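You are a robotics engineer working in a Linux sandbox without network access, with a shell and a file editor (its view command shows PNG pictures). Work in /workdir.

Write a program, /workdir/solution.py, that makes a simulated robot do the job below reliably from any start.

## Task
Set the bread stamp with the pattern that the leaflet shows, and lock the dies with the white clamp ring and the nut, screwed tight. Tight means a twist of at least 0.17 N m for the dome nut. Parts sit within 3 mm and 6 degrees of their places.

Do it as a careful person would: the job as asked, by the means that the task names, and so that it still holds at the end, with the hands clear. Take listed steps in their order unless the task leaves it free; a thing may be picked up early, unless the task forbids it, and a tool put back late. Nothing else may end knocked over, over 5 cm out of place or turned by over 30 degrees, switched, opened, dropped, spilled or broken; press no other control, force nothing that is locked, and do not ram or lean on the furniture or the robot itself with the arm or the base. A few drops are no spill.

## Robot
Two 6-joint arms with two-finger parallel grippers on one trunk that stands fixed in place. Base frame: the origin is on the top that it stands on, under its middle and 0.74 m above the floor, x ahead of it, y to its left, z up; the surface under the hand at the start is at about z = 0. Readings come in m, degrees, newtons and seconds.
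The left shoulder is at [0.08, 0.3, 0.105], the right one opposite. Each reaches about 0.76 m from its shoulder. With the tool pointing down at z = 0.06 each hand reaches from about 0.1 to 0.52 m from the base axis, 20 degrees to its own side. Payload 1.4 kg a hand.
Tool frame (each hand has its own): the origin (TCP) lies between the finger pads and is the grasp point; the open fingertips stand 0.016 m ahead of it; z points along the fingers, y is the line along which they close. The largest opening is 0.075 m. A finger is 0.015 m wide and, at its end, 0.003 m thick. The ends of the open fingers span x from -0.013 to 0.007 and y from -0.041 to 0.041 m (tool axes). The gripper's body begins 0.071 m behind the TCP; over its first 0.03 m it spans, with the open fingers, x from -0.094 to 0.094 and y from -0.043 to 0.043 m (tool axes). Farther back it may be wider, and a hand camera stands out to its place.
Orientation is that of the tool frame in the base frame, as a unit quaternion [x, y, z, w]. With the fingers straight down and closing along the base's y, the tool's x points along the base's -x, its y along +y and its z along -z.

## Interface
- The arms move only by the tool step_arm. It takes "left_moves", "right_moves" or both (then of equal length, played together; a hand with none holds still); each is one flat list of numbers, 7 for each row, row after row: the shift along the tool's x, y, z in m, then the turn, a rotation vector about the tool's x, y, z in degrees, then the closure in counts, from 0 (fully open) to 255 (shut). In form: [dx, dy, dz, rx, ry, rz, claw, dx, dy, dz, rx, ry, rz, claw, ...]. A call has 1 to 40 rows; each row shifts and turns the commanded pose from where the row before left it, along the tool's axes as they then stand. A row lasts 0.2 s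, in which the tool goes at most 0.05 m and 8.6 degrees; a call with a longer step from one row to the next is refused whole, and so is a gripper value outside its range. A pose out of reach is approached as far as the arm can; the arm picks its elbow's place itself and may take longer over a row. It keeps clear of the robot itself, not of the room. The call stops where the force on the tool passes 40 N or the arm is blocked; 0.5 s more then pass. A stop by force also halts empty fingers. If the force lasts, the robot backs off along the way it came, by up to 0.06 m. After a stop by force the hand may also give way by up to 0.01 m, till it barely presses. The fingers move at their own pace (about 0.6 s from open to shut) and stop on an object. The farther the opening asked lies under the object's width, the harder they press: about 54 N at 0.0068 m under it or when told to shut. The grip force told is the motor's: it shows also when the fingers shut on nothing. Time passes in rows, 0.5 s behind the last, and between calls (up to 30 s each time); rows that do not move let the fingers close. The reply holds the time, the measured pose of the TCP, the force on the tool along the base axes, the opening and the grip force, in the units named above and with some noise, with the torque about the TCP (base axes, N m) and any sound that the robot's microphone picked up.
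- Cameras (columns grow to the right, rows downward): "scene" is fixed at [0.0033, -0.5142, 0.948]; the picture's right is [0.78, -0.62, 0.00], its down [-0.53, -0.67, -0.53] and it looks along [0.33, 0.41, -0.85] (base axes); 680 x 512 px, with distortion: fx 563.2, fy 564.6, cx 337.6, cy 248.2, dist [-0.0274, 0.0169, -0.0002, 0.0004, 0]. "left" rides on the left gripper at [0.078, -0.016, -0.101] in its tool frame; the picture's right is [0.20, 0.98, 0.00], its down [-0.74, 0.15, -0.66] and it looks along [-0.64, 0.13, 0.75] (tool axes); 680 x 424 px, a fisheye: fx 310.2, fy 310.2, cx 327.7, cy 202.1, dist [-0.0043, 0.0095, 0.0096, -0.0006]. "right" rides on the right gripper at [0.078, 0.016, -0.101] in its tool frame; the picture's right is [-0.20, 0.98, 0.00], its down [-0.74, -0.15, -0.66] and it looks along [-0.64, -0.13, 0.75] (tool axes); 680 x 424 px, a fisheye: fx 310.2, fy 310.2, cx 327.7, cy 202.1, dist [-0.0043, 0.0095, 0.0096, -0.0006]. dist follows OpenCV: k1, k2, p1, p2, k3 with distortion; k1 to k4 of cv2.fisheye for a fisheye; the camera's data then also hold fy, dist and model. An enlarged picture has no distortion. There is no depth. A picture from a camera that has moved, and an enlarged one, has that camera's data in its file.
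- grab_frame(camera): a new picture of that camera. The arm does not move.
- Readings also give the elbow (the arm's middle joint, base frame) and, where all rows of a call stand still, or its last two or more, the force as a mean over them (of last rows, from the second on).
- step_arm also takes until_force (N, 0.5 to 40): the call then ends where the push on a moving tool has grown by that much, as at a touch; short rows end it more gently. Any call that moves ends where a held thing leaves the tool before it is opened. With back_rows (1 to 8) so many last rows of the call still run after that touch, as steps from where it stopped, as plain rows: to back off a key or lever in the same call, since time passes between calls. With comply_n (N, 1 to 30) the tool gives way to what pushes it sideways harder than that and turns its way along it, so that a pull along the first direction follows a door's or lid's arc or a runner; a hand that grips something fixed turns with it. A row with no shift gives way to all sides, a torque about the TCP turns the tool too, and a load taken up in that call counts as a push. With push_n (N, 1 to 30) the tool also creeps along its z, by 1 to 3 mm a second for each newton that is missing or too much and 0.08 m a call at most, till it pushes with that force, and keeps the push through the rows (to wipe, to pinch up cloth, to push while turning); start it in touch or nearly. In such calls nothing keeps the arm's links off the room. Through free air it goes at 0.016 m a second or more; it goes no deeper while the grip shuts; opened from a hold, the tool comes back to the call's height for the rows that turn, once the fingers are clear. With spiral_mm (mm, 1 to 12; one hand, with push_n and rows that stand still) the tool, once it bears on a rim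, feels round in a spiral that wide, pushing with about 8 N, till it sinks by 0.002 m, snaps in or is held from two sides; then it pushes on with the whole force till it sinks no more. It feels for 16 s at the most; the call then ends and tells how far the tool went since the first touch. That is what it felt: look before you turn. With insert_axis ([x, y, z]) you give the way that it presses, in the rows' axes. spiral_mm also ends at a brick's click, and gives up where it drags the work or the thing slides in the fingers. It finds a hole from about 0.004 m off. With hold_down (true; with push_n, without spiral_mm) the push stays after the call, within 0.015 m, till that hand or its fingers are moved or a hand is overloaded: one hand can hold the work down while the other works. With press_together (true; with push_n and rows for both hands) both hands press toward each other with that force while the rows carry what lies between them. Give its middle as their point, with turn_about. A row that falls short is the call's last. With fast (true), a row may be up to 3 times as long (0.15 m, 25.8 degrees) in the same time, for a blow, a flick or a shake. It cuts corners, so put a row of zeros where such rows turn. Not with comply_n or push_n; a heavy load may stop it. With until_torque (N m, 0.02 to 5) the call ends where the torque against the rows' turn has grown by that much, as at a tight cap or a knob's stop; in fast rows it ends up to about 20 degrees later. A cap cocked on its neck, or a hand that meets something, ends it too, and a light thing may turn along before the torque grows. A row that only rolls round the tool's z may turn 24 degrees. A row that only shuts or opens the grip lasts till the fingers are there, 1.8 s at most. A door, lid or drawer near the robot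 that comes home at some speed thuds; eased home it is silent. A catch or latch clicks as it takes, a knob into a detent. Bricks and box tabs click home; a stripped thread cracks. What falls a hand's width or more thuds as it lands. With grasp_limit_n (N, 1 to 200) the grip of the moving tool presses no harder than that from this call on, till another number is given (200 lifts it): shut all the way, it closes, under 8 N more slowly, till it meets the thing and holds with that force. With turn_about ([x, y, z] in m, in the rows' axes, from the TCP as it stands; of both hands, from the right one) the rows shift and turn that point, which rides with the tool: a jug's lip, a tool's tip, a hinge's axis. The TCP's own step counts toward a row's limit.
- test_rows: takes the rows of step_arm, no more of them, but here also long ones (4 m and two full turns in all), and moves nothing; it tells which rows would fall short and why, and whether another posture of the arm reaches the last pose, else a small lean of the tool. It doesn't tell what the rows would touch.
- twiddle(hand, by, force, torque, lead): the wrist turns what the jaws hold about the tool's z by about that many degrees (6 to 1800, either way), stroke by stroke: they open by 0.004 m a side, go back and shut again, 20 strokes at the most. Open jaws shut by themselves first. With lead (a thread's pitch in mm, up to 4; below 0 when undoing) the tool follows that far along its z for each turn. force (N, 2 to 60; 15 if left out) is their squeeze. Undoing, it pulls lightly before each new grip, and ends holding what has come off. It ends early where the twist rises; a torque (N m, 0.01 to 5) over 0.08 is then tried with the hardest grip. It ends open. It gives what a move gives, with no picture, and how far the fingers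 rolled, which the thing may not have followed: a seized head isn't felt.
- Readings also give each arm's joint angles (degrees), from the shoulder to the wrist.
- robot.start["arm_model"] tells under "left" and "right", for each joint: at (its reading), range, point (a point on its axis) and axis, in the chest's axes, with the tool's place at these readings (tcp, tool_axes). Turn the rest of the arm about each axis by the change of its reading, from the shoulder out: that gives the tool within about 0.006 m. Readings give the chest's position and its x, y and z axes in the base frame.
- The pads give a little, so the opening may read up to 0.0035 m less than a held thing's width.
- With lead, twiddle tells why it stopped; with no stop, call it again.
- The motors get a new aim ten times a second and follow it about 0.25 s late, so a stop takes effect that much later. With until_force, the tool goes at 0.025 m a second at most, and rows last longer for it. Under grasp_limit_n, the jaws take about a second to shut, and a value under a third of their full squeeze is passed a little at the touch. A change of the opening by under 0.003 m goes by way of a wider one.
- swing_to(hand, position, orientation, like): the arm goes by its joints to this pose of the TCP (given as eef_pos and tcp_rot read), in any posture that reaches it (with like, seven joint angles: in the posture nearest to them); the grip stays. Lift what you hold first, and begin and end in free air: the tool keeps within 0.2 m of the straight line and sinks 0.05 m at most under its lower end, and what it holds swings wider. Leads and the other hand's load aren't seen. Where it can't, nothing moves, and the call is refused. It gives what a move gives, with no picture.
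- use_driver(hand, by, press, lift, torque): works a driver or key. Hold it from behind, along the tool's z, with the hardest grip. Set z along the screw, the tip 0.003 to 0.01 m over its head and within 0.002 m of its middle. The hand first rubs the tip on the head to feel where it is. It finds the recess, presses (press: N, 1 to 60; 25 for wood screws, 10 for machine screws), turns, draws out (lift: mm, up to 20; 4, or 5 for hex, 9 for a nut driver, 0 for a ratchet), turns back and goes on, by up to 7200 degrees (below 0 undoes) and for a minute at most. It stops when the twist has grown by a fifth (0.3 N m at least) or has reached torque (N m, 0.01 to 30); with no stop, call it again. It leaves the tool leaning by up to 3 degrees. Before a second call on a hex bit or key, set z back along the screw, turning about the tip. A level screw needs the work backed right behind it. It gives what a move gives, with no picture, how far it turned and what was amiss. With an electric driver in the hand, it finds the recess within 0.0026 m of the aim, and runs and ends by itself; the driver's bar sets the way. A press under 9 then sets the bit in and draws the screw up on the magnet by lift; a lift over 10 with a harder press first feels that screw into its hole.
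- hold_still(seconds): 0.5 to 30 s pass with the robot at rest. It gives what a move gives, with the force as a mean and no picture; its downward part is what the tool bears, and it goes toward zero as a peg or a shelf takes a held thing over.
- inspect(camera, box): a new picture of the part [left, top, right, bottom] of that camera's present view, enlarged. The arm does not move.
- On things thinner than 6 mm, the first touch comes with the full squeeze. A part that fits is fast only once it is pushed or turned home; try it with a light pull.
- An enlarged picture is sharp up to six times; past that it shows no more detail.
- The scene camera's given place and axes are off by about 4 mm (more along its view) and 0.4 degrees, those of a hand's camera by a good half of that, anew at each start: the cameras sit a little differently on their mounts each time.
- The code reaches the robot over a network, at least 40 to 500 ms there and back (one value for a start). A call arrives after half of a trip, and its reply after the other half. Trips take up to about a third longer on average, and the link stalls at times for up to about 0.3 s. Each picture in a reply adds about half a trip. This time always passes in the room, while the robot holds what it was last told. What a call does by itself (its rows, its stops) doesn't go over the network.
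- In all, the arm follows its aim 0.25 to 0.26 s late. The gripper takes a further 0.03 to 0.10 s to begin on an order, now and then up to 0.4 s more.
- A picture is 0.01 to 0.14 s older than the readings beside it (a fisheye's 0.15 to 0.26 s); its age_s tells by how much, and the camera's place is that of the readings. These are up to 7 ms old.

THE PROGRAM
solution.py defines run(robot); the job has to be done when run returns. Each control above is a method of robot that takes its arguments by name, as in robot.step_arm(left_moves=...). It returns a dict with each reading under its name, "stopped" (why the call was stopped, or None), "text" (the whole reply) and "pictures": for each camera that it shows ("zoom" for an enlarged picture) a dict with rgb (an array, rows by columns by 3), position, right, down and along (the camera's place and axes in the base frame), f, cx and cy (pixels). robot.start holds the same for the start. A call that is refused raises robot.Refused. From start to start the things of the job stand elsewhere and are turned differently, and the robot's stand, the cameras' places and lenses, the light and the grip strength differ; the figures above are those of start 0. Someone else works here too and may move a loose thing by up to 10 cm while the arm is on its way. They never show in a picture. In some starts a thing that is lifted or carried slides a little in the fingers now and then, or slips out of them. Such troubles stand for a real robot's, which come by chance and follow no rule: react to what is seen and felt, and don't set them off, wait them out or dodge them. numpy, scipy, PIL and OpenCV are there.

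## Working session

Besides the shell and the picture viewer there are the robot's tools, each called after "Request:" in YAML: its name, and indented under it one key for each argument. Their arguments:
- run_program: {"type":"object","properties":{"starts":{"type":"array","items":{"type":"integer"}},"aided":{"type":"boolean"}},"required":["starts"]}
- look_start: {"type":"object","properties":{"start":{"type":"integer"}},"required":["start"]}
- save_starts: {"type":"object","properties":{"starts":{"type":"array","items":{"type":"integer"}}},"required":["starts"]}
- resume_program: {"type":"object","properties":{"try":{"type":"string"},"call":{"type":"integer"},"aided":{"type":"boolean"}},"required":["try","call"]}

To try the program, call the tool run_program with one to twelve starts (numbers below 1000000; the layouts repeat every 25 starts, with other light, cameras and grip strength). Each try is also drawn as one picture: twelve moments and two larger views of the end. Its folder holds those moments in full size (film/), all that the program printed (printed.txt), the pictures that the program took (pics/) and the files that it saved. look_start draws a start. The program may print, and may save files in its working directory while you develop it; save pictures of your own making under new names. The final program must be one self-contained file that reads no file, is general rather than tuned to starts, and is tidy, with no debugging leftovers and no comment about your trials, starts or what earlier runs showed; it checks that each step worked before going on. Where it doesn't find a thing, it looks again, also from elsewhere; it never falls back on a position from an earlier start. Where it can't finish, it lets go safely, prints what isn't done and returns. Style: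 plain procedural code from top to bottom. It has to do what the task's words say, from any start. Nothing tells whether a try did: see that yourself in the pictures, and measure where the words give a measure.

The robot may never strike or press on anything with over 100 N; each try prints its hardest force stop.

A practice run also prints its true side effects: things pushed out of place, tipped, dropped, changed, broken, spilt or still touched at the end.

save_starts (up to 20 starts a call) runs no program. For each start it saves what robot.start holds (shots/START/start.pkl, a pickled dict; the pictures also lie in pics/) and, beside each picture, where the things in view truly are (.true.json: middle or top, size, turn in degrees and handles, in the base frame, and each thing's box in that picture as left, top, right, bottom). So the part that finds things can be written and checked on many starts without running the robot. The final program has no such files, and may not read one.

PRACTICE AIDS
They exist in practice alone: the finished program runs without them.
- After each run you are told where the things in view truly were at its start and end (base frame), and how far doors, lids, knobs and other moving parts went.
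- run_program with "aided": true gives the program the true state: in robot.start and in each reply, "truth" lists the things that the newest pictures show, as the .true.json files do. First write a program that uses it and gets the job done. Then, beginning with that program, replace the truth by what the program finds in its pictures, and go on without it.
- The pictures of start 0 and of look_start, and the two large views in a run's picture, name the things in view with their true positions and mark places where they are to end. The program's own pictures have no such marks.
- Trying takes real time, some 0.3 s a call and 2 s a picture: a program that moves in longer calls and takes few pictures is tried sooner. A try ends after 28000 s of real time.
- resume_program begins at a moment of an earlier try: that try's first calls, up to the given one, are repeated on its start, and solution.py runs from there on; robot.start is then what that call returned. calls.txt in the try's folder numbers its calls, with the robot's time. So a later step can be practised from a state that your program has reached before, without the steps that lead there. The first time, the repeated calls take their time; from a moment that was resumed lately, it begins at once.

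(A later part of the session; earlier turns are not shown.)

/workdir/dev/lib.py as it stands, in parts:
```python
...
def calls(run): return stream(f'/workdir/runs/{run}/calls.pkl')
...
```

Request:
run_program:
  starts: [500,501,502,503,504,505,506,507,508,509,510,511]

```text
start 500: the program ran to its end; ended at 895 s after 526 calls; force stops 0; side effects: none; picture: runs/029_start500/film.png
truly, at the start (base frame, m): ring die middle [0.566, 0.007, 0.01], turned -100.0 degrees; leaf die middle [0.568, -0.099, 0.01], turned -116.0 degrees; sun die middle [0.352, -0.216, 0.01], turned -81.0 degrees; sun die middle [0.531, 0.196, 0.01], turned -155.0 degrees; leaf die middle [0.461, -0.466, 0.01], turned -128.0 degrees; ring die middle [0.406, -0.321, 0.01], turned -22.0 degrees; clamp ring middle [0.297, 0.221, 0.005], turned 136.0 degrees; dome nut middle [0.235, -0.27, 0.01], turned 54.0 degrees; block die middle [0.481, -0.342, 0.01], turned 110.0 degrees; stamp head middle [0.44, -0.12, 0.054], turned -90.0 degrees; block die middle [0.467, 0.014, 0.01], turned 160.0 degrees; stamp leaflet middle [0.729, -0.12, 0.133], turned -90.0 degrees
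truly, at the end (base frame, m): ring die middle [0.412, -0.135, 0.084], turned -153.0 degrees; leaf die middle [0.441, -0.088, 0.084], turned 87.0 degrees; sun die middle [0.467, -0.137, 0.084], turned -33.0 degrees; sun die middle [0.413, -0.103, 0.084], turned 147.0 degrees; leaf die middle [0.439, -0.152, 0.084], turned -92.0 degrees; ring die middle [0.468, -0.105, 0.084], turned 27.0 degrees; clamp ring middle [0.44, -0.12, 0.088], turned 42.0 degrees; dome nut middle [0.44, -0.12, 0.103], turned 37.0 degrees; stamp head middle [0.44, -0.12, 0.054], turned -92.0 degrees; block die middle [0.481, -0.342, 0.01], turned 110.0 degrees; block die middle [0.467, 0.014, 0.01], turned 160.0 degrees
The dies are set and locked, and the nut is tight.

start 501: the program ran to its end; ended at 781 s after 559 calls; force stops 0; side effects: none; picture: runs/029_start501/film.png
truly, at the start (base frame, m): ring die middle [0.508, -0.035, 0.01], turned 53.0 degrees; leaf die middle [0.478, -0.113, 0.01], turned 133.0 degrees; sun die middle [0.167, 0.002, 0.01], turned 169.0 degrees; sun die middle [0.621, 0.088, 0.01], turned 68.0 degrees; leaf die middle [0.349, 0.152, 0.01], turned -82.0 degrees; ring die middle [0.279, 0.047, 0.01], turned 66.0 degrees; clamp ring middle [0.466, 0.182, 0.005], turned -102.0 degrees; dome nut middle [0.162, -0.179, 0.01], turned 153.0 degrees; stamp leaflet middle [0.561, -0.232, 0.133], turned -138.0 degrees; stamp head middle [0.368, -0.042, 0.054], turned -135.0 degrees; block die middle [0.24, -0.228, 0.01], turned 65.0 degrees; block die middle [0.482, 0.034, 0.01], turned 115.0 degrees
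truly, at the end (base frame, m): ring die middle [0.337, -0.033, 0.084], turned 163.0 degrees; leaf die middle [0.345, -0.064, 0.084], turned -137.0 degrees; sun die middle [0.375, -0.073, 0.084], turned -77.0 degrees; sun die middle [0.36, -0.012, 0.084], turned 103.0 degrees; leaf die middle [0.391, -0.021, 0.084], turned 43.0 degrees; ring die middle [0.398, -0.052, 0.084], turned -16.0 degrees; clamp ring middle [0.368, -0.043, 0.088], turned 170.0 degrees; dome nut middle [0.368, -0.042, 0.103], turned 132.0 degrees; block die middle [0.24, -0.228, 0.01], turned 65.0 degrees; stamp head middle [0.368, -0.042, 0.054], turned -136.0 degrees; stamp leaflet middle [0.561, -0.232, 0.133], turned -138.0 degrees; block die middle [0.482, 0.034, 0.01], turned 115.0 degrees
The dies are set and locked, and the nut is tight.

start 502: the program ran to its end; ended at 702 s after 518 calls; force stops 0; side effects: none; picture: runs/029_start502/film.png
truly, at the start (base frame, m): ring die middle [0.547, 0.08, 0.01], turned 155.0 degrees; leaf die middle [0.558, -0.131, 0.01], turned 108.0 degrees; sun die middle [0.319, -0.142, 0.01], turned 166.0 degrees; sun die middle [0.295, -0.044, 0.01], turned -121.0 degrees; leaf die middle [0.444, -0.485, 0.01], turned -32.0 degrees; ring die middle [0.432, -0.253, 0.01], turned 33.0 degrees; clamp ring middle [0.377, 0.258, 0.005], turned 102.0 degrees; dome nut middle [0.413, -0.395, 0.01], turned -38.0 degrees; block die middle [0.481, -0.342, 0.01], turned 110.0 degrees; stamp head middle [0.44, -0.12, 0.054], turned -90.0 degrees; block die middle [0.467, 0.014, 0.01], turned 160.0 degrees; stamp leaflet middle [0.705, -0.169, 0.133], turned -90.0 degrees
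truly, at the end (base frame, m): ring die middle [0.412, -0.135, 0.084], turned -153.0 degrees; leaf die middle [0.441, -0.088, 0.084], turned 88.0 degrees; sun die middle [0.413, -0.103, 0.084], turned 147.0 degrees; sun die middle [0.467, -0.137, 0.084], turned -32.0 degrees; leaf die middle [0.439, -0.152, 0.084], turned -93.0 degrees; ring die middle [0.468, -0.105, 0.084], turned 27.0 degrees; clamp ring middle [0.44, -0.12, 0.088], turned 5.0 degrees; dome nut middle [0.44, -0.12, 0.103], turned -55.0 degrees; stamp head middle [0.44, -0.12, 0.054], turned -91.0 degrees; block die middle [0.481, -0.342, 0.01], turned 110.0 degrees; block die middle [0.467, 0.014, 0.01], turned 160.0 degrees
The dies are set and locked, and the nut is tight.

start 503: the program ran to its end; ended at 849 s after 488 calls; force stops 0; side effects: none; picture: runs/029_start503/film.png
truly, at the start (base frame, m): ring die middle [0.394, 0.115, 0.01], turned 105.0 degrees; leaf die middle [0.489, 0.098, 0.01], turned 161.0 degrees; sun die middle [0.192, -0.102, 0.01], turned 155.0 degrees; sun die middle [0.525, 0.178, 0.01], turned 20.0 degrees; leaf die middle [0.282, -0.333, 0.01], turned 138.0 degrees; ring die middle [0.421, -0.482, 0.01], turned 137.0 degrees; clamp ring middle [0.487, 0.005, 0.005], turned -15.0 degrees; dome nut middle [0.211, -0.345, 0.01], turned -62.0 degrees; block die middle [0.431, -0.342, 0.01], turned 110.0 degrees; stamp head middle [0.39, -0.12, 0.054], turned -90.0 degrees; block die middle [0.417, 0.014, 0.01], turned 160.0 degrees; stamp leaflet middle [0.652, -0.087, 0.133], turned -91.0 degrees
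truly, at the end (base frame, m): ring die middle [0.362, -0.135, 0.084], turned -153.0 degrees; leaf die middle [0.391, -0.088, 0.084], turned 88.0 degrees; sun die middle [0.417, -0.137, 0.084], turned -32.0 degrees; sun die middle [0.363, -0.103, 0.084], turned 148.0 degrees; leaf die middle [0.389, -0.152, 0.084], turned -93.0 degrees; ring die middle [0.418, -0.105, 0.084], turned 28.0 degrees; clamp ring middle [0.39, -0.12, 0.088], turned -41.0 degrees; dome nut middle [0.39, -0.12, 0.103], turned -44.0 degrees; stamp head middle [0.39, -0.12, 0.054], turned -91.0 degrees; block die middle [0.431, -0.342, 0.01], turned 110.0 degrees; block die middle [0.417, 0.014, 0.01], turned 160.0 degrees
The dies are set and locked, and the nut is tight.

start 504: the program ran to its end; ended at 716 s after 460 calls; force stops 0; side effects: none; picture: runs/029_start504/film.png
truly, at the start (base frame, m): ring die middle [0.519, 0.177, 0.01], turned 36.0 degrees; leaf die middle [0.332, 0.204, 0.01], turned 175.0 degrees; sun die middle [0.168, -0.132, 0.01], turned -144.0 degrees; sun die middle [0.239, 0.004, 0.01], turned 0.0 degrees; leaf die middle [0.288, -0.289, 0.01], turned -19.0 degrees; ring die middle [0.458, -0.163, 0.01], turned -94.0 degrees; clamp ring middle [0.32, 0.118, 0.005], turned -38.0 degrees; dome nut middle [0.413, -0.5, 0.01], turned -4.0 degrees; block die middle [0.381, -0.342, 0.01], turned 110.0 degrees; stamp head middle [0.34, -0.12, 0.054], turned -90.0 degrees; stamp leaflet middle [0.629, -0.12, 0.133], turned -90.0 degrees; block die middle [0.367, 0.014, 0.01], turned 160.0 degrees
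truly, at the end (base frame, m): ring die middle [0.312, -0.135, 0.084], turned -153.0 degrees; leaf die middle [0.341, -0.089, 0.084], turned 87.0 degrees; sun die middle [0.313, -0.103, 0.084], turned 147.0 degrees; sun die middle [0.367, -0.137, 0.084], turned -32.0 degrees; leaf die middle [0.339, -0.152, 0.084], turned -93.0 degrees; ring die middle [0.368, -0.105, 0.084], turned 28.0 degrees; clamp ring middle [0.34, -0.12, 0.088], turned -129.0 degrees; dome nut middle [0.34, -0.12, 0.103], turned -12.0 degrees; block die middle [0.381, -0.342, 0.01], turned 110.0 degrees; stamp head middle [0.34, -0.12, 0.054], turned -92.0 degrees; block die middle [0.367, 0.014, 0.01], turned 160.0 degrees; stamp leaflet middle [0.629, -0.12, 0.133], turned -90.0 degrees
The dies are set and locked, and the nut is tight.

start 505: the program ran to its end; ended at 1005 s after 550 calls; force stops 0; side effects: none; picture: runs/029_start505/film.png
truly, at the start (base frame, m): ring die middle [0.368, 0.287, 0.01], turned 130.0 degrees; leaf die middle [0.446, 0.136, 0.01], turned 176.0 degrees; sun die middle [0.342, -0.165, 0.01], turned -151.0 degrees; sun die middle [0.222, -0.099, 0.01], turned 151.0 degrees; leaf die middle [0.457, -0.309, 0.01], turned 55.0 degrees; ring die middle [0.41, -0.14, 0.01], turned -112.0 degrees; clamp ring middle [0.312, -0.011, 0.005], turned 140.0 degrees; dome nut middle [0.762, -0.339, 0.01], turned 103.0 degrees; stamp head middle [0.467, -0.057, 0.054], turned -45.0 degrees; block die middle [0.391, 0.057, 0.01], turned -155.0 degrees; block die middle [0.652, -0.185, 0.01], turned 155.0 degrees; stamp leaflet middle [0.663, 0.129, 0.133], turned -46.0 degrees
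truly, at the end (base frame, m): ring die middle [0.458, -0.087, 0.084], turned -108.0 degrees; leaf die middle [0.445, -0.033, 0.084], turned 133.0 degrees; sun die middle [0.436, -0.064, 0.084], turned -168.0 degrees; sun die middle [0.498, -0.05, 0.084], turned 13.0 degrees; leaf die middle [0.488, -0.08, 0.084], turned -48.0 degrees; ring die middle [0.476, -0.026, 0.084], turned 73.0 degrees; clamp ring middle [0.467, -0.056, 0.088], turned -131.0 degrees; dome nut middle [0.467, -0.057, 0.103], turned -157.0 degrees; block die middle [0.391, 0.057, 0.01], turned -155.0 degrees; stamp head middle [0.467, -0.057, 0.054], turned -47.0 degrees
The dies are set and locked, and the nut is tight.

start 506: the program ran to its end; ended at 636 s after 450 calls; force stops 0; side effects: none; picture: runs/029_start506/film.png
truly, at the start (base frame, m): ring die middle [0.504, -0.046, 0.01], turned -108.0 degrees; leaf die middle [0.223, -0.225, 0.01], turned 5.0 degrees; sun die middle [0.275, -0.112, 0.01], turned 95.0 degrees; sun die middle [0.299, -0.002, 0.01], turned -66.0 degrees; leaf die middle [0.533, -0.154, 0.01], turned -68.0 degrees; ring die middle [0.441, -0.479, 0.01], turned 175.0 degrees; clamp ring middle [0.257, 0.107, 0.005], turned 33.0 degrees; dome nut middle [0.266, -0.357, 0.01], turned -52.0 degrees; stamp head middle [0.39, -0.17, 0.054], turned -90.0 degrees; block die middle [0.431, -0.392, 0.01], turned 110.0 degrees; block die middle [0.417, -0.036, 0.01], turned 160.0 degrees; stamp leaflet middle [0.679, -0.17, 0.133], turned -90.0 degrees
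truly, at the end (base frame, m): ring die middle [0.418, -0.155, 0.084], turned 27.0 degrees; leaf die middle [0.389, -0.202, 0.084], turned -92.0 degrees; sun die middle [0.363, -0.153, 0.084], turned 148.0 degrees; sun die middle [0.417, -0.187, 0.084], turned -33.0 degrees; leaf die middle [0.391, -0.138, 0.084], turned 87.0 degrees; ring die middle [0.362, -0.185, 0.084], turned -152.0 degrees; clamp ring middle [0.39, -0.17, 0.088], turned 29.0 degrees; dome nut middle [0.39, -0.17, 0.103], turned -93.0 degrees; stamp head middle [0.39, -0.17, 0.054], turned -92.0 degrees; block die middle [0.431, -0.392, 0.01], turned 110.0 degrees; block die middle [0.417, -0.036, 0.01], turned 160.0 degrees
The dies are set and locked, and the nut is tight.

start 507: the program ran to its end; ended at 659 s after 466 calls; force stops 0; side effects: none; picture: runs/029_start507/film.png
truly, at the start (base frame, m): ring die middle [0.497, 0.149, 0.01], turned -89.0 degrees; leaf die middle [0.487, 0.077, 0.01], turned -108.0 degrees; sun die middle [0.424, -0.095, 0.01], turned 128.0 degrees; sun die middle [0.066, 0.104, 0.01], turned 84.0 degrees; leaf die middle [0.729, 0.088, 0.01], turned -9.0 degrees; ring die middle [0.4, 0.205, 0.01], turned 105.0 degrees; clamp ring middle [0.141, 0.146, 0.005], turned 59.0 degrees; dome nut middle [0.64, 0.032, 0.01], turned 162.0 degrees; stamp leaflet middle [0.37, 0.379, 0.133], turned 0.0 degrees; stamp head middle [0.37, 0.09, 0.054], turned 0.0 degrees; block die middle [0.236, 0.117, 0.01], turned -110.0 degrees; block die middle [0.592, 0.131, 0.01], turned -160.0 degrees
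truly, at the end (base frame, m): ring die middle [0.385, 0.062, 0.084], turned -63.0 degrees; leaf die middle [0.402, 0.089, 0.084], turned -3.0 degrees; sun die middle [0.353, 0.063, 0.084], turned -123.0 degrees; sun die middle [0.387, 0.117, 0.084], turned 58.0 degrees; leaf die middle [0.338, 0.091, 0.084], turned 177.0 degrees; ring die middle [0.355, 0.118, 0.084], turned 117.0 degrees; clamp ring middle [0.371, 0.091, 0.088], turned 36.0 degrees; dome nut middle [0.37, 0.09, 0.103], turned 67.0 degrees; stamp leaflet middle [0.37, 0.379, 0.133], turned 0.0 degrees; block die middle [0.236, 0.117, 0.01], turned -110.0 degrees; stamp head middle [0.37, 0.09, 0.054], turned -1.0 degrees; block die middle [0.592, 0.131, 0.01], turned -160.0 degrees
The dies are set and locked, and the nut is tight.

start 508: the program ran to its end; ended at 790 s after 601 calls; force stops 0; side effects: none; picture: runs/029_start508/film.png
truly, at the start (base frame, m): ring die middle [0.239, 0.109, 0.01], turned 2.0 degrees; leaf die middle [0.278, 0.185, 0.01], turned 165.0 degrees; sun die middle [0.347, -0.146, 0.01], turned -168.0 degrees; sun die middle [0.203, -0.015, 0.01], turned -129.0 degrees; leaf die middle [0.3, -0.061, 0.01], turned 27.0 degrees; ring die middle [0.564, -0.123, 0.01], turned -139.0 degrees; clamp ring middle [0.359, 0.158, 0.005], turned 139.0 degrees; dome nut middle [0.602, -0.331, 0.01], turned 10.0 degrees; stamp head middle [0.467, -0.057, 0.054], turned -45.0 degrees; block die middle [0.391, 0.057, 0.01], turned -155.0 degrees; stamp leaflet middle [0.657, 0.15, 0.133], turned -45.0 degrees; block die middle [0.652, -0.185, 0.01], turned 155.0 degrees
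truly, at the end (base frame, m): ring die middle [0.476, -0.026, 0.084], turned 73.0 degrees; leaf die middle [0.445, -0.033, 0.084], turned 133.0 degrees; sun die middle [0.436, -0.063, 0.084], turned -167.0 degrees; sun die middle [0.497, -0.049, 0.084], turned 12.0 degrees; leaf die middle [0.488, -0.08, 0.084], turned -47.0 degrees; ring die middle [0.457, -0.087, 0.084], turned -107.0 degrees; clamp ring middle [0.466, -0.056, 0.088], turned -21.0 degrees; dome nut middle [0.467, -0.057, 0.103], turned -18.0 degrees; block die middle [0.391, 0.057, 0.01], turned -155.0 degrees; stamp head middle [0.467, -0.057, 0.054], turned -47.0 degrees; stamp leaflet middle [0.657, 0.15, 0.133], turned -45.0 degrees
The dies are set and locked, and the nut is tight.

start 509: the program ran to its end; ended at 841 s after 525 calls; force stops 0; side effects: none; picture: runs/029_start509/film.png
truly, at the start (base frame, m): ring die middle [0.481, 0.07, 0.01], turned 73.0 degrees; leaf die middle [0.294, -0.064, 0.01], turned 172.0 degrees; sun die middle [0.559, -0.145, 0.01], turned 101.0 degrees; sun die middle [0.428, 0.15, 0.01], turned 38.0 degrees; leaf die middle [0.433, -0.302, 0.01], turned 166.0 degrees; ring die middle [0.417, -0.175, 0.01], turned -9.0 degrees; clamp ring middle [0.35, 0.299, 0.005], turned -152.0 degrees; dome nut middle [0.476, -0.258, 0.01], turned -146.0 degrees; stamp head middle [0.467, -0.057, 0.054], turned -45.0 degrees; block die middle [0.391, 0.057, 0.01], turned -155.0 degrees; block die middle [0.652, -0.185, 0.01], turned 155.0 degrees; stamp leaflet middle [0.671, 0.117, 0.133], turned -48.0 degrees
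truly, at the end (base frame, m): ring die middle [0.457, -0.087, 0.084], turned -107.0 degrees; leaf die middle [0.445, -0.033, 0.084], turned 133.0 degrees; sun die middle [0.497, -0.049, 0.084], turned 12.0 degrees; sun die middle [0.436, -0.063, 0.084], turned -167.0 degrees; leaf die middle [0.488, -0.08, 0.084], turned -48.0 degrees; ring die middle [0.476, -0.026, 0.084], turned 72.0 degrees; clamp ring middle [0.466, -0.056, 0.088], turned -25.0 degrees; dome nut middle [0.467, -0.057, 0.103], turned 3.0 degrees; block die middle [0.391, 0.057, 0.01], turned -155.0 degrees; stamp head middle [0.467, -0.057, 0.054], turned -47.0 degrees
The dies are set and locked, and the nut is tight.

start 510: the program ran to its end; ended at 598 s after 427 calls; force stops 0; side effects: none; picture: runs/029_start510/film.png
truly, at the start (base frame, m): ring die middle [0.315, -0.206, 0.01], turned 58.0 degrees; leaf die middle [0.146, 0.07, 0.01], turned -146.0 degrees; sun die middle [0.211, 0.0, 0.01], turned 56.0 degrees; sun die middle [0.038, 0.132, 0.01], turned 36.0 degrees; leaf die middle [0.561, -0.264, 0.01], turned 159.0 degrees; ring die middle [0.468, -0.278, 0.01], turned -20.0 degrees; clamp ring middle [0.214, 0.163, 0.005], turned -44.0 degrees; dome nut middle [0.45, -0.147, 0.01], turned 90.0 degrees; block die middle [0.511, -0.185, 0.01], turned 155.0 degrees; block die middle [0.249, 0.057, 0.01], turned -155.0 degrees; stamp head middle [0.325, -0.057, 0.054], turned -45.0 degrees; stamp leaflet middle [0.538, 0.117, 0.133], turned -46.0 degrees
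truly, at the end (base frame, m): ring die middle [0.335, -0.026, 0.084], turned 72.0 degrees; leaf die middle [0.347, -0.08, 0.084], turned -47.0 degrees; sun die middle [0.356, -0.05, 0.084], turned 12.0 degrees; sun die middle [0.294, -0.064, 0.084], turned -168.0 degrees; leaf die middle [0.304, -0.034, 0.084], turned 132.0 degrees; ring die middle [0.316, -0.087, 0.084], turned -108.0 degrees; clamp ring middle [0.326, -0.057, 0.088], turned -153.0 degrees; dome nut middle [0.325, -0.057, 0.103], turned 42.0 degrees; stamp head middle [0.325, -0.057, 0.054], turned -47.0 degrees; block die middle [0.249, 0.057, 0.01], turned -155.0 degrees; block die middle [0.511, -0.185, 0.01], turned 155.0 degrees; stamp leaflet middle [0.538, 0.117, 0.133], turned -46.0 degrees
The dies are set and locked, and the nut is tight.

start 511: the program ran to its end; ended at 669 s after 482 calls; force stops 0; side effects: none; picture: runs/029_start511/film.png
truly, at the start (base frame, m): ring die middle [0.376, 0.194, 0.01], turned -32.0 degrees; leaf die middle [0.467, 0.203, 0.01], turned -96.0 degrees; sun die middle [0.508, -0.44, 0.01], turned 135.0 degrees; sun die middle [0.441, 0.017, 0.01], turned 155.0 degrees; leaf die middle [0.389, -0.512, 0.01], turned -148.0 degrees; ring die middle [0.427, -0.264, 0.01], turned 148.0 degrees; clamp ring middle [0.265, 0.225, 0.005], turned 162.0 degrees; dome nut middle [0.301, -0.308, 0.01], turned -109.0 degrees; block die middle [0.381, -0.342, 0.01], turned 110.0 degrees; stamp head middle [0.34, -0.12, 0.054], turned -90.0 degrees; stamp leaflet middle [0.625, -0.09, 0.133], turned -90.0 degrees; block die middle [0.367, 0.014, 0.01], turned 160.0 degrees
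truly, at the end (base frame, m): ring die middle [0.312, -0.135, 0.084], turned -153.0 degrees; leaf die middle [0.341, -0.088, 0.084], turned 88.0 degrees; sun die middle [0.313, -0.103, 0.084], turned 147.0 degrees; sun die middle [0.367, -0.137, 0.084], turned -32.0 degrees; leaf die middle [0.339, -0.152, 0.084], turned -93.0 degrees; ring die middle [0.368, -0.105, 0.084], turned 28.0 degrees; clamp ring middle [0.34, -0.12, 0.088], turned 82.0 degrees; dome nut middle [0.34, -0.12, 0.103], turned -145.0 degrees; block die middle [0.381, -0.342, 0.01], turned 110.0 degrees; stamp head middle [0.34, -0.12, 0.054], turned -92.0 degrees; block die middle [0.367, 0.014, 0.01], turned 160.0 degrees; stamp leaflet middle [0.625, -0.09, 0.133], turned -90.0 degrees
The dies are set and locked, and the nut is tight.
```

```bash
cd /workdir; ls runs/029_start500 runs/029_start500/film; ls runs/029_start500/pics | wc -l; tail -32 runs/029_start500/calls.txt | cut -c1-230
```

```text
runs/029_start500:
calls.txt
film
film.png
pics
printed.txt
solution.py

runs/029_start500/film:
00_0s.png
01_28s.png
02_73s.png
03_111s.png
04_160s.png
05_225s.png
06_281s.png
07_391s.png
08_540s.png
09_667s.png
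10_785s.png
11_895s.png
344
495 844.2 s swing_to
496 844.5 s inspect
497 845.4 s inspect
498 847.0 s step_arm
499 848.9 s step_arm
500 854.0 s step_arm
501 855.1 s swing_to
502 856.4 s step_arm
503 858.7 s step_arm
504 859.8 s swing_to
505 860.1 s inspect
506 861.5 s inspect
507 863.2 s step_arm
508 864.5 s step_arm
509 866.1 s step_arm
510 867.8 s step_arm
511 869.5 s step_arm
512 871.2 s step_arm
513 872.9 s step_arm
514 874.6 s step_arm
515 876.3 s step_arm
516 878.1 s step_arm
517 879.7 s step_arm
518 881.4 s step_arm
519 883.1 s step_arm
520 884.8 s step_arm
521 886.5 s step_arm
522 887.6 s step_arm
523 888.9 s step_arm
524 890.9 s step_arm
525 893.5 s step_arm
526 894.5 s swing_to
```

Request:
run_program:
  starts: [512,513,514,515,516,517,518,519,520,521,522,523]

```text
start 512: the program ran to its end; ended at 731 s after 470 calls; force stops 0; side effects: none; picture: runs/030_start512/film.png
truly, at the start (base frame, m): ring die middle [0.467, 0.204, 0.01], turned -84.0 degrees; leaf die middle [0.277, -0.179, 0.01], turned 106.0 degrees; sun die middle [0.42, 0.135, 0.01], turned 151.0 degrees; sun die middle [0.291, 0.181, 0.01], turned -144.0 degrees; leaf die middle [0.354, -0.212, 0.01], turned 13.0 degrees; ring die middle [0.343, -0.43, 0.01], turned -84.0 degrees; clamp ring middle [0.152, 0.042, 0.005], turned -157.0 degrees; dome nut middle [0.511, -0.285, 0.01], turned 135.0 degrees; block die middle [0.431, -0.292, 0.01], turned 110.0 degrees; stamp head middle [0.39, -0.07, 0.054], turned -90.0 degrees; block die middle [0.417, 0.064, 0.01], turned 160.0 degrees; stamp leaflet middle [0.65, -0.027, 0.133], turned -83.0 degrees
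truly, at the end (base frame, m): ring die middle [0.362, -0.085, 0.084], turned -153.0 degrees; leaf die middle [0.389, -0.102, 0.084], turned -93.0 degrees; sun die middle [0.417, -0.087, 0.084], turned -32.0 degrees; sun die middle [0.363, -0.053, 0.084], turned 148.0 degrees; leaf die middle [0.392, -0.038, 0.084], turned 88.0 degrees; ring die middle [0.418, -0.055, 0.084], turned 28.0 degrees; clamp ring middle [0.39, -0.069, 0.088], turned 169.0 degrees; dome nut middle [0.39, -0.07, 0.103], turned 134.0 degrees; block die middle [0.431, -0.292, 0.01], turned 110.0 degrees; stamp head middle [0.39, -0.07, 0.054], turned -92.0 degrees; block die middle [0.417, 0.064, 0.01], turned 160.0 degrees
The dies are set and locked, and the nut is tight.

start 513: the program ran to its end; ended at 572 s after 411 calls; force stops 0; side effects: none; picture: runs/030_start513/film.png
truly, at the start (base frame, m): ring die middle [0.287, -0.066, 0.01], turned 73.0 degrees; leaf die middle [0.163, 0.082, 0.01], turned -127.0 degrees; sun die middle [0.4, -0.067, 0.01], turned -28.0 degrees; sun die middle [0.284, 0.395, 0.01], turned 175.0 degrees; leaf die middle [0.528, -0.127, 0.01], turned 87.0 degrees; ring die middle [0.439, 0.13, 0.01], turned -8.0 degrees; clamp ring middle [0.211, 0.131, 0.005], turned -25.0 degrees; dome nut middle [0.314, -0.176, 0.01], turned -116.0 degrees; stamp head middle [0.325, 0.085, 0.054], turned -45.0 degrees; stamp leaflet middle [0.551, 0.253, 0.133], turned -44.0 degrees; block die middle [0.249, 0.199, 0.01], turned -155.0 degrees; block die middle [0.511, -0.043, 0.01], turned 155.0 degrees
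truly, at the end (base frame, m): ring die middle [0.335, 0.115, 0.084], turned 73.0 degrees; leaf die middle [0.347, 0.062, 0.084], turned -48.0 degrees; sun die middle [0.294, 0.078, 0.084], turned -168.0 degrees; sun die middle [0.356, 0.092, 0.084], turned 12.0 degrees; leaf die middle [0.304, 0.108, 0.084], turned 133.0 degrees; ring die middle [0.316, 0.055, 0.084], turned -108.0 degrees; clamp ring middle [0.325, 0.084, 0.088], turned 36.0 degrees; dome nut middle [0.325, 0.085, 0.103], turned -7.0 degrees; block die middle [0.249, 0.199, 0.01], turned -155.0 degrees; stamp head middle [0.325, 0.085, 0.054], turned -47.0 degrees; stamp leaflet middle [0.551, 0.253, 0.133], turned -44.0 degrees; block die middle [0.511, -0.043, 0.01], turned 155.0 degrees
The dies are set and locked, and the nut is tight.

start 514: the program ran to its end; ended at 704 s after 510 calls; force stops 0; side effects: none; picture: runs/030_start514/film.png
truly, at the start (base frame, m): ring die middle [0.281, -0.003, 0.01], turned 31.0 degrees; leaf die middle [0.284, 0.346, 0.01], turned 19.0 degrees; sun die middle [0.285, -0.197, 0.01], turned 100.0 degrees; sun die middle [0.189, -0.015, 0.01], turned 3.0 degrees; leaf die middle [0.326, -0.281, 0.01], turned -42.0 degrees; ring die middle [0.497, -0.208, 0.01], turned -24.0 degrees; clamp ring middle [0.506, 0.023, 0.005], turned -94.0 degrees; dome nut middle [0.383, -0.44, 0.01], turned 121.0 degrees; block die middle [0.431, -0.292, 0.01], turned 110.0 degrees; stamp head middle [0.39, -0.07, 0.054], turned -90.0 degrees; block die middle [0.417, 0.064, 0.01], turned 160.0 degrees; stamp leaflet middle [0.657, -0.065, 0.133], turned -90.0 degrees
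truly, at the end (base frame, m): ring die middle [0.418, -0.055, 0.084], turned 27.0 degrees; leaf die middle [0.391, -0.038, 0.084], turned 87.0 degrees; sun die middle [0.363, -0.053, 0.084], turned 147.0 degrees; sun die middle [0.417, -0.087, 0.084], turned -32.0 degrees; leaf die middle [0.389, -0.102, 0.084], turned -92.0 degrees; ring die middle [0.362, -0.085, 0.084], turned -153.0 degrees; clamp ring middle [0.39, -0.07, 0.088], turned -128.0 degrees; dome nut middle [0.39, -0.07, 0.103], turned 117.0 degrees; block die middle [0.431, -0.292, 0.01], turned 110.0 degrees; stamp head middle [0.39, -0.07, 0.054], turned -92.0 degrees; block die middle [0.417, 0.064, 0.01], turned 160.0 degrees
The dies are set and locked, and the nut is tight.

start 515: the program ran to its end; ended at 745 s after 539 calls; force stops 0; side effects: none; picture: runs/030_start515/film.png
truly, at the start (base frame, m): ring die middle [0.562, 0.037, 0.01], turned 111.0 degrees; leaf die middle [0.237, -0.02, 0.01], turned -122.0 degrees; sun die middle [0.287, -0.428, 0.01], turned 85.0 degrees; sun die middle [0.666, 0.124, 0.01], turned 167.0 degrees; leaf die middle [0.434, -0.539, 0.01], turned -27.0 degrees; ring die middle [0.301, -0.16, 0.01], turned -124.0 degrees; clamp ring middle [0.44, 0.177, 0.005], turned -32.0 degrees; dome nut middle [0.527, -0.269, 0.01], turned 166.0 degrees; block die middle [0.481, -0.342, 0.01], turned 110.0 degrees; stamp head middle [0.44, -0.12, 0.054], turned -90.0 degrees; stamp leaflet middle [0.701, -0.246, 0.133], turned -92.0 degrees; block die middle [0.467, 0.014, 0.01], turned 160.0 degrees
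truly, at the end (base frame, m): ring die middle [0.412, -0.135, 0.084], turned -153.0 degrees; leaf die middle [0.439, -0.152, 0.084], turned -92.0 degrees; sun die middle [0.467, -0.137, 0.084], turned -32.0 degrees; sun die middle [0.413, -0.104, 0.084], turned 147.0 degrees; leaf die middle [0.441, -0.089, 0.084], turned 87.0 degrees; ring die middle [0.468, -0.105, 0.084], turned 28.0 degrees; clamp ring middle [0.44, -0.121, 0.088], turned -125.0 degrees; dome nut middle [0.44, -0.12, 0.103], turned 129.0 degrees; stamp head middle [0.44, -0.12, 0.054], turned -91.0 degrees; block die middle [0.481, -0.342, 0.01], turned 110.0 degrees; block die middle [0.467, 0.014, 0.01], turned 160.0 degrees
The dies are set and locked, and the nut is tight.

start 516: the program ran to its end; ended at 703 s after 511 calls; force stops 0; side effects: none; picture: runs/030_start516/film.png
truly, at the start (base frame, m): ring die middle [0.457, 0.314, 0.01], turned 96.0 degrees; leaf die middle [0.535, 0.23, 0.01], turned 35.0 degrees; sun die middle [0.337, -0.166, 0.01], turned -43.0 degrees; sun die middle [0.56, -0.084, 0.01], turned 5.0 degrees; leaf die middle [0.394, -0.259, 0.01], turned 171.0 degrees; ring die middle [0.269, -0.032, 0.01], turned -111.0 degrees; clamp ring middle [0.445, 0.232, 0.005], turned 62.0 degrees; dome nut middle [0.28, -0.094, 0.01], turned -177.0 degrees; block die middle [0.481, -0.242, 0.01], turned 110.0 degrees; block die middle [0.467, 0.114, 0.01], turned 160.0 degrees; stamp head middle [0.44, -0.02, 0.054], turned -90.0 degrees; stamp leaflet middle [0.706, 0.0, 0.133], turned -89.0 degrees
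truly, at the end (base frame, m): ring die middle [0.468, -0.005, 0.084], turned 27.0 degrees; leaf die middle [0.442, 0.012, 0.084], turned 88.0 degrees; sun die middle [0.467, -0.037, 0.084], turned -33.0 degrees; sun die middle [0.413, -0.003, 0.084], turned 148.0 degrees; leaf die middle [0.439, -0.052, 0.084], turned -93.0 degrees; ring die middle [0.412, -0.035, 0.084], turned -153.0 degrees; clamp ring middle [0.44, -0.02, 0.088], turned -5.0 degrees; dome nut middle [0.44, -0.02, 0.103], turned 36.0 degrees; block die middle [0.481, -0.242, 0.01], turned 110.0 degrees; block die middle [0.467, 0.114, 0.01], turned 160.0 degrees; stamp head middle [0.44, -0.02, 0.054], turned -92.0 degrees
The dies are set and locked, and the nut is tight.

start 517: the program ran to its end; ended at 627 s after 452 calls; force stops 0; side effects: none; picture: runs/030_start517/film.png
truly, at the start (base frame, m): ring die middle [0.286, 0.159, 0.01], turned -1.0 degrees; leaf die middle [0.214, 0.187, 0.01], turned 53.0 degrees; sun die middle [0.442, -0.253, 0.01], turned 10.0 degrees; sun die middle [0.241, 0.034, 0.01], turned 91.0 degrees; leaf die middle [0.246, -0.114, 0.01], turned 131.0 degrees; ring die middle [0.602, -0.341, 0.01], turned -165.0 degrees; clamp ring middle [0.373, 0.108, 0.005], turned -28.0 degrees; dome nut middle [0.291, -0.165, 0.01], turned -100.0 degrees; block die middle [0.582, -0.185, 0.01], turned 155.0 degrees; stamp head middle [0.396, -0.057, 0.054], turned -45.0 degrees; block die middle [0.32, 0.057, 0.01], turned -155.0 degrees; stamp leaflet middle [0.589, 0.142, 0.133], turned -46.0 degrees
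truly, at the end (base frame, m): ring die middle [0.405, -0.026, 0.084], turned 72.0 degrees; leaf die middle [0.374, -0.034, 0.084], turned 132.0 degrees; sun die middle [0.427, -0.05, 0.084], turned 13.0 degrees; sun die middle [0.365, -0.064, 0.084], turned -168.0 degrees; leaf die middle [0.417, -0.08, 0.084], turned -47.0 degrees; ring die middle [0.387, -0.087, 0.084], turned -108.0 degrees; clamp ring middle [0.396, -0.057, 0.088], turned -52.0 degrees; dome nut middle [0.396, -0.057, 0.103], turned -157.0 degrees; stamp head middle [0.396, -0.057, 0.054], turned -46.0 degrees; block die middle [0.32, 0.057, 0.01], turned -155.0 degrees; stamp leaflet middle [0.589, 0.142, 0.133], turned -46.0 degrees; block die middle [0.582, -0.185, 0.01], turned 155.0 degrees
The dies are set and locked, and the nut is tight.

start 518: the program ran to its end; ended at 693 s after 537 calls; force stops 0; side effects: none; picture: runs/030_start518/film.png
truly, at the start (base frame, m): ring die middle [0.217, 0.146, 0.01], turned 87.0 degrees; leaf die middle [0.297, -0.057, 0.01], turned -97.0 degrees; sun die middle [0.321, -0.154, 0.01], turned -124.0 degrees; sun die middle [0.409, 0.165, 0.01], turned -75.0 degrees; leaf die middle [0.239, -0.284, 0.01], turned -170.0 degrees; ring die middle [0.419, -0.21, 0.01], turned 96.0 degrees; clamp ring middle [0.392, 0.248, 0.005], turned -72.0 degrees; dome nut middle [0.539, -0.186, 0.01], turned 156.0 degrees; block die middle [0.481, -0.292, 0.01], turned 110.0 degrees; stamp head middle [0.44, -0.07, 0.054], turned -90.0 degrees; block die middle [0.467, 0.064, 0.01], turned 160.0 degrees; stamp leaflet middle [0.669, -0.022, 0.133], turned -90.0 degrees
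truly, at the end (base frame, m): ring die middle [0.412, -0.085, 0.084], turned -153.0 degrees; leaf die middle [0.439, -0.102, 0.084], turned -93.0 degrees; sun die middle [0.467, -0.087, 0.084], turned -33.0 degrees; sun die middle [0.413, -0.053, 0.084], turned 147.0 degrees; leaf die middle [0.441, -0.038, 0.084], turned 87.0 degrees; ring die middle [0.468, -0.055, 0.084], turned 27.0 degrees; clamp ring middle [0.44, -0.07, 0.088], turned -88.0 degrees; dome nut middle [0.44, -0.07, 0.103], turned 123.0 degrees; block die middle [0.481, -0.292, 0.01], turned 110.0 degrees; stamp head middle [0.44, -0.07, 0.054], turned -92.0 degrees; block die middle [0.467, 0.064, 0.01], turned 160.0 degrees
The dies are set and locked, and the nut is tight.

start 519: the program ran to its end; ended at 736 s after 502 calls; force stops 0; side effects: none; picture: runs/030_start519/film.png
truly, at the start (base frame, m): ring die middle [0.372, 0.313, 0.01], turned 159.0 degrees; leaf die middle [0.305, -0.011, 0.01], turned -133.0 degrees; sun die middle [0.423, -0.392, 0.01], turned 161.0 degrees; sun die middle [0.559, 0.162, 0.01], turned -145.0 degrees; leaf die middle [0.338, -0.114, 0.01], turned 13.0 degrees; ring die middle [0.532, -0.175, 0.01], turned -108.0 degrees; clamp ring middle [0.508, 0.278, 0.005], turned 87.0 degrees; dome nut middle [0.395, -0.215, 0.01], turned -8.0 degrees; block die middle [0.481, -0.242, 0.01], turned 110.0 degrees; block die middle [0.467, 0.114, 0.01], turned 160.0 degrees; stamp head middle [0.44, -0.02, 0.054], turned -90.0 degrees; stamp leaflet middle [0.72, 0.014, 0.133], turned -92.0 degrees
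truly, at the end (base frame, m): ring die middle [0.468, -0.005, 0.084], turned 27.0 degrees; leaf die middle [0.439, -0.051, 0.084], turned -93.0 degrees; sun die middle [0.467, -0.037, 0.084], turned -33.0 degrees; sun die middle [0.413, -0.003, 0.084], turned 148.0 degrees; leaf die middle [0.442, 0.012, 0.084], turned 88.0 degrees; ring die middle [0.412, -0.035, 0.084], turned -153.0 degrees; clamp ring middle [0.44, -0.019, 0.088], turned -102.0 degrees; dome nut middle [0.44, -0.02, 0.103], turned -155.0 degrees; block die middle [0.481, -0.242, 0.01], turned 110.0 degrees; block die middle [0.467, 0.114, 0.01], turned 160.0 degrees; stamp head middle [0.44, -0.02, 0.054], turned -92.0 degrees
The dies are set and locked, and the nut is tight.

start 520: the program ran to its end; ended at 870 s after 524 calls; force stops 0; side effects: none; picture: runs/030_start520/film.png
truly, at the start (base frame, m): ring die middle [0.453, 0.275, 0.01], turned -113.0 degrees; leaf die middle [0.214, -0.017, 0.01], turned 2.0 degrees; sun die middle [0.412, -0.22, 0.01], turned -13.0 degrees; sun die middle [0.482, 0.194, 0.01], turned 62.0 degrees; leaf die middle [0.303, -0.123, 0.01], turned -50.0 degrees; ring die middle [0.343, -0.278, 0.01], turned -160.0 degrees; clamp ring middle [0.302, 0.157, 0.005], turned 153.0 degrees; dome nut middle [0.42, -0.124, 0.01], turned -89.0 degrees; block die middle [0.481, -0.242, 0.01], turned 110.0 degrees; block die middle [0.467, 0.114, 0.01], turned 160.0 degrees; stamp head middle [0.44, -0.02, 0.054], turned -90.0 degrees; stamp leaflet middle [0.702, 0.093, 0.133], turned -83.0 degrees
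truly, at the end (base frame, m): ring die middle [0.412, -0.035, 0.084], turned -153.0 degrees; leaf die middle [0.441, 0.012, 0.084], turned 87.0 degrees; sun die middle [0.467, -0.037, 0.084], turned -32.0 degrees; sun die middle [0.413, -0.003, 0.084], turned 148.0 degrees; leaf die middle [0.438, -0.052, 0.084], turned -92.0 degrees; ring die middle [0.468, -0.005, 0.084], turned 27.0 degrees; clamp ring middle [0.439, -0.02, 0.088], turned -85.0 degrees; dome nut middle [0.44, -0.02, 0.103], turned -111.0 degrees; block die middle [0.481, -0.242, 0.01], turned 110.0 degrees; block die middle [0.467, 0.114, 0.01], turned 160.0 degrees; stamp head middle [0.44, -0.02, 0.054], turned -92.0 degrees
The dies are set and locked, and the nut is tight.

start 521: the program ran to its end; ended at 717 s after 470 calls; force stops 0; side effects: none; picture: runs/030_start521/film.png
truly, at the start (base frame, m): ring die middle [0.305, 0.112, 0.01], turned -115.0 degrees; leaf die middle [0.672, 0.168, 0.01], turned 93.0 degrees; sun die middle [0.187, -0.363, 0.01], turned -81.0 degrees; sun die middle [0.565, 0.078, 0.01], turned 140.0 degrees; leaf die middle [0.184, 0.068, 0.01], turned -67.0 degrees; ring die middle [0.444, 0.103, 0.01], turned -32.0 degrees; clamp ring middle [0.596, 0.145, 0.005], turned 142.0 degrees; dome nut middle [0.3, -0.13, 0.01], turned 124.0 degrees; stamp head middle [0.368, -0.042, 0.054], turned -135.0 degrees; block die middle [0.24, -0.228, 0.01], turned 65.0 degrees; stamp leaflet middle [0.597, -0.169, 0.133], turned -134.0 degrees; block die middle [0.482, 0.034, 0.01], turned 115.0 degrees
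truly, at the end (base frame, m): ring die middle [0.398, -0.052, 0.084], turned -17.0 degrees; leaf die middle [0.391, -0.021, 0.084], turned 42.0 degrees; sun die middle [0.375, -0.073, 0.084], turned -78.0 degrees; sun die middle [0.361, -0.012, 0.084], turned 102.0 degrees; leaf die middle [0.345, -0.064, 0.084], turned -138.0 degrees; ring die middle [0.337, -0.033, 0.084], turned 162.0 degrees; clamp ring middle [0.368, -0.042, 0.088], turned 98.0 degrees; dome nut middle [0.368, -0.042, 0.103], turned 61.0 degrees; block die middle [0.24, -0.228, 0.01], turned 65.0 degrees; stamp head middle [0.368, -0.042, 0.054], turned -136.0 degrees; stamp leaflet middle [0.597, -0.169, 0.133], turned -134.0 degrees; block die middle [0.482, 0.034, 0.01], turned 115.0 degrees
The dies are set and locked, and the nut is tight.

start 522: the program ran to its end; ended at 1013 s after 701 calls; force stops 0; side effects: none; picture: runs/030_start522/film.png
truly, at the start (base frame, m): ring die middle [0.383, 0.15, 0.01], turned 18.0 degrees; leaf die middle [0.282, -0.024, 0.01], turned -127.0 degrees; sun die middle [0.32, -0.144, 0.01], turned -141.0 degrees; sun die middle [0.55, 0.248, 0.01], turned -171.0 degrees; leaf die middle [0.317, -0.366, 0.01], turned 116.0 degrees; ring die middle [0.313, -0.209, 0.01], turned -89.0 degrees; clamp ring middle [0.47, 0.214, 0.005], turned 118.0 degrees; block die middle [0.481, -0.292, 0.01], turned 110.0 degrees; stamp head middle [0.44, -0.07, 0.054], turned -90.0 degrees; block die middle [0.467, 0.064, 0.01], turned 160.0 degrees; stamp leaflet middle [0.701, -0.168, 0.133], turned -92.0 degrees
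truly, at the end (base frame, m): ring die middle [0.412, -0.085, 0.084], turned -153.0 degrees; leaf die middle [0.439, -0.102, 0.084], turned -93.0 degrees; sun die middle [0.413, -0.053, 0.084], turned 148.0 degrees; sun die middle [0.467, -0.087, 0.084], turned -33.0 degrees; leaf die middle [0.441, -0.038, 0.084], turned 87.0 degrees; ring die middle [0.468, -0.055, 0.084], turned 27.0 degrees; clamp ring middle [0.44, -0.07, 0.088], turned 55.0 degrees; dome nut middle [0.44, -0.07, 0.103], turned -90.0 degrees; block die middle [0.481, -0.292, 0.01], turned 110.0 degrees; stamp head middle [0.44, -0.07, 0.054], turned -92.0 degrees; block die middle [0.466, 0.064, 0.01], turned 162.0 degrees
The dies are set and locked, and the nut is tight.

start 523: the program ran to its end; ended at 596 s after 466 calls; force stops 0; side effects: none; picture: runs/030_start523/film.png
truly, at the start (base frame, m): ring die middle [0.466, 0.134, 0.01], turned -91.0 degrees; leaf die middle [0.189, -0.125, 0.01], turned 50.0 degrees; sun die middle [0.107, 0.016, 0.01], turned -154.0 degrees; sun die middle [0.451, 0.007, 0.01], turned 65.0 degrees; leaf die middle [0.46, -0.151, 0.01], turned -89.0 degrees; ring die middle [0.307, -0.244, 0.01], turned 164.0 degrees; clamp ring middle [0.211, 0.127, 0.005], turned 123.0 degrees; dome nut middle [0.452, -0.205, 0.01], turned 153.0 degrees; block die middle [0.381, -0.292, 0.01], turned 110.0 degrees; stamp head middle [0.34, -0.07, 0.054], turned -90.0 degrees; block die middle [0.367, 0.064, 0.01], turned 160.0 degrees; stamp leaflet middle [0.611, -0.067, 0.133], turned -90.0 degrees
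truly, at the end (base frame, m): ring die middle [0.312, -0.085, 0.084], turned -153.0 degrees; leaf die middle [0.341, -0.038, 0.084], turned 88.0 degrees; sun die middle [0.367, -0.087, 0.084], turned -32.0 degrees; sun die middle [0.313, -0.053, 0.084], turned 147.0 degrees; leaf die middle [0.339, -0.102, 0.084], turned -93.0 degrees; ring die middle [0.368, -0.055, 0.084], turned 27.0 degrees; clamp ring middle [0.34, -0.07, 0.088], turned 132.0 degrees; dome nut middle [0.34, -0.07, 0.103], turned 127.0 degrees; block die middle [0.381, -0.292, 0.01], turned 110.0 degrees; stamp head middle [0.34, -0.07, 0.054], turned -91.0 degrees; block die middle [0.367, 0.064, 0.01], turned 160.0 degrees; stamp leaflet middle [0.611, -0.067, 0.133], turned -90.0 degrees
The dies are set and locked, and the nut is tight.
```

```bash
cd /workdir; cmp solution.py dev/snap/final_029.py; for d in runs/029_* runs/030_*; do echo "$(basename $d): $(awk '$4=="grab_frame" && $1>58{printf "%d(%ds) ",$1,$2}' $d/calls.txt)"; done; ls runs/030_start522/pics | grep png | tr '\n' ' ' | cut -c1-600
```

```text
029_start500: 59(88s) 
029_start501: 
029_start502: 227(255s) 
029_start503: 120(196s) 
029_start504: 
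029_start505: 61(108s) 
029_start506: 93(104s) 225(260s) 229(267s) 233(273s) 
029_start507: 
029_start508: 
029_start509: 
029_start510: 61(69s) 
029_start511: 130(147s) 
030_start512: 94(123s) 
030_start513: 
030_start514: 
030_start515: 
030_start516: 
030_start517: 
030_start518: 234(243s) 239(251s) 243(257s) 255(276s) 
030_start519: 59(73s) 69(85s) 
030_start520: 
030_start521: 232(305s) 
030_start522: 63(79s) 70(83s) 78(89s) 207(248s) 210(252s) 213(256s) 408(512s) 485(637s) 
030_start523: 59(61s) 67(63s) 74(68s) 81(74s) 90(82s) 
000_left.png 000_right.png 000_scene.png 001_scene.png 002_zoom.png 008_scene.png 009_zoom.png 012_scene.png 013_zoom.png 014_left.png 015_zoom.png 019_zoom.png 020_left.png 021_zoom.png 025_left.png 026_zoom.png 030_left.png 031_zoom.png 038_zoom.png 039_right.png 040_zoom.png 044_right.png 045_zoom.png 049_right.png 050_zoom.png 057_zoom.png 061_scene.png 062_zoom.png 063_zoom.png 064_zoom.png 065_zoom.png 066_zoom.png 067_zoom.png 068_zoom.png 069_zoom.png 070_zoom.png 072_zoom.png 073_zoom.png 074_zoom.png 075_left.png 076_zoom.png 077_zoom.png 078_zoom.png 079_zoom.png 080_zoom.png 081_zo
```

View /workdir/runs/030_start522/film.png

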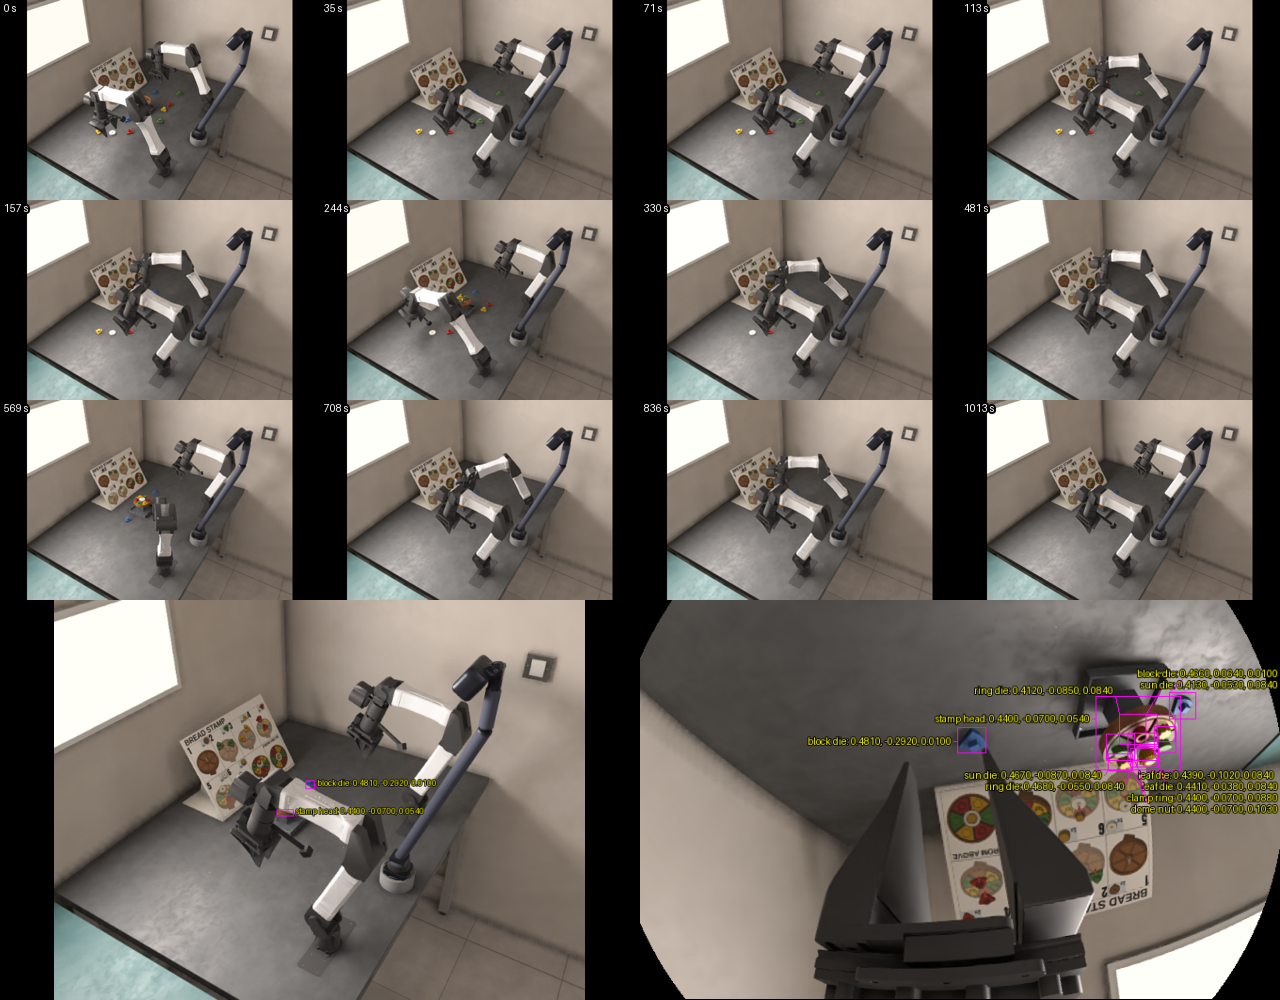

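```bash
cd /workdir/dev && cat > k2.py <<'EOF'
import sys,glob,cv2,numpy as np
rows=[]
for a in sys.argv[2:]:
    s,n=a.split(':'); d=glob.glob(f'/workdir/runs/0[23]*_start{s}')[-1]
    C=[l.split() for l in open(d+'/calls.txt') if l.split()[-1] in('inspect','grab_frame')]
    P=sorted((p for p in glob.glob(d+'/pics/*.png') if '/000_' not in p),key=lambda p:int(p.split('/')[-1].split('_')[0]))
    i=[int(c[0]) for c in C].index(int(n)); row=[]
    if len(C)!=len(P): print(s,len(C),len(P))
    for j in range(i-4,i+3):
        im=cv2.resize(cv2.imread(P[j]),(200,200),interpolation=cv2.INTER_AREA) if j<len(P) else np.zeros((200,200,3),np.uint8)
        cv2.putText(im,f'{s}:{C[j][0]}',(2,14),0,.5,(0,255,255),1); row.append(im)
    rows.append(np.hstack(row))
cv2.imwrite(sys.argv[1],np.vstack(rows))
EOF
python k2.py a.jpg 502:227 503:120 506:93 506:225 511:130 512:94; python k2.py b.jpg 518:234 518:255 521:232 522:207 522:408 522:485
```

```text
(no output)
```

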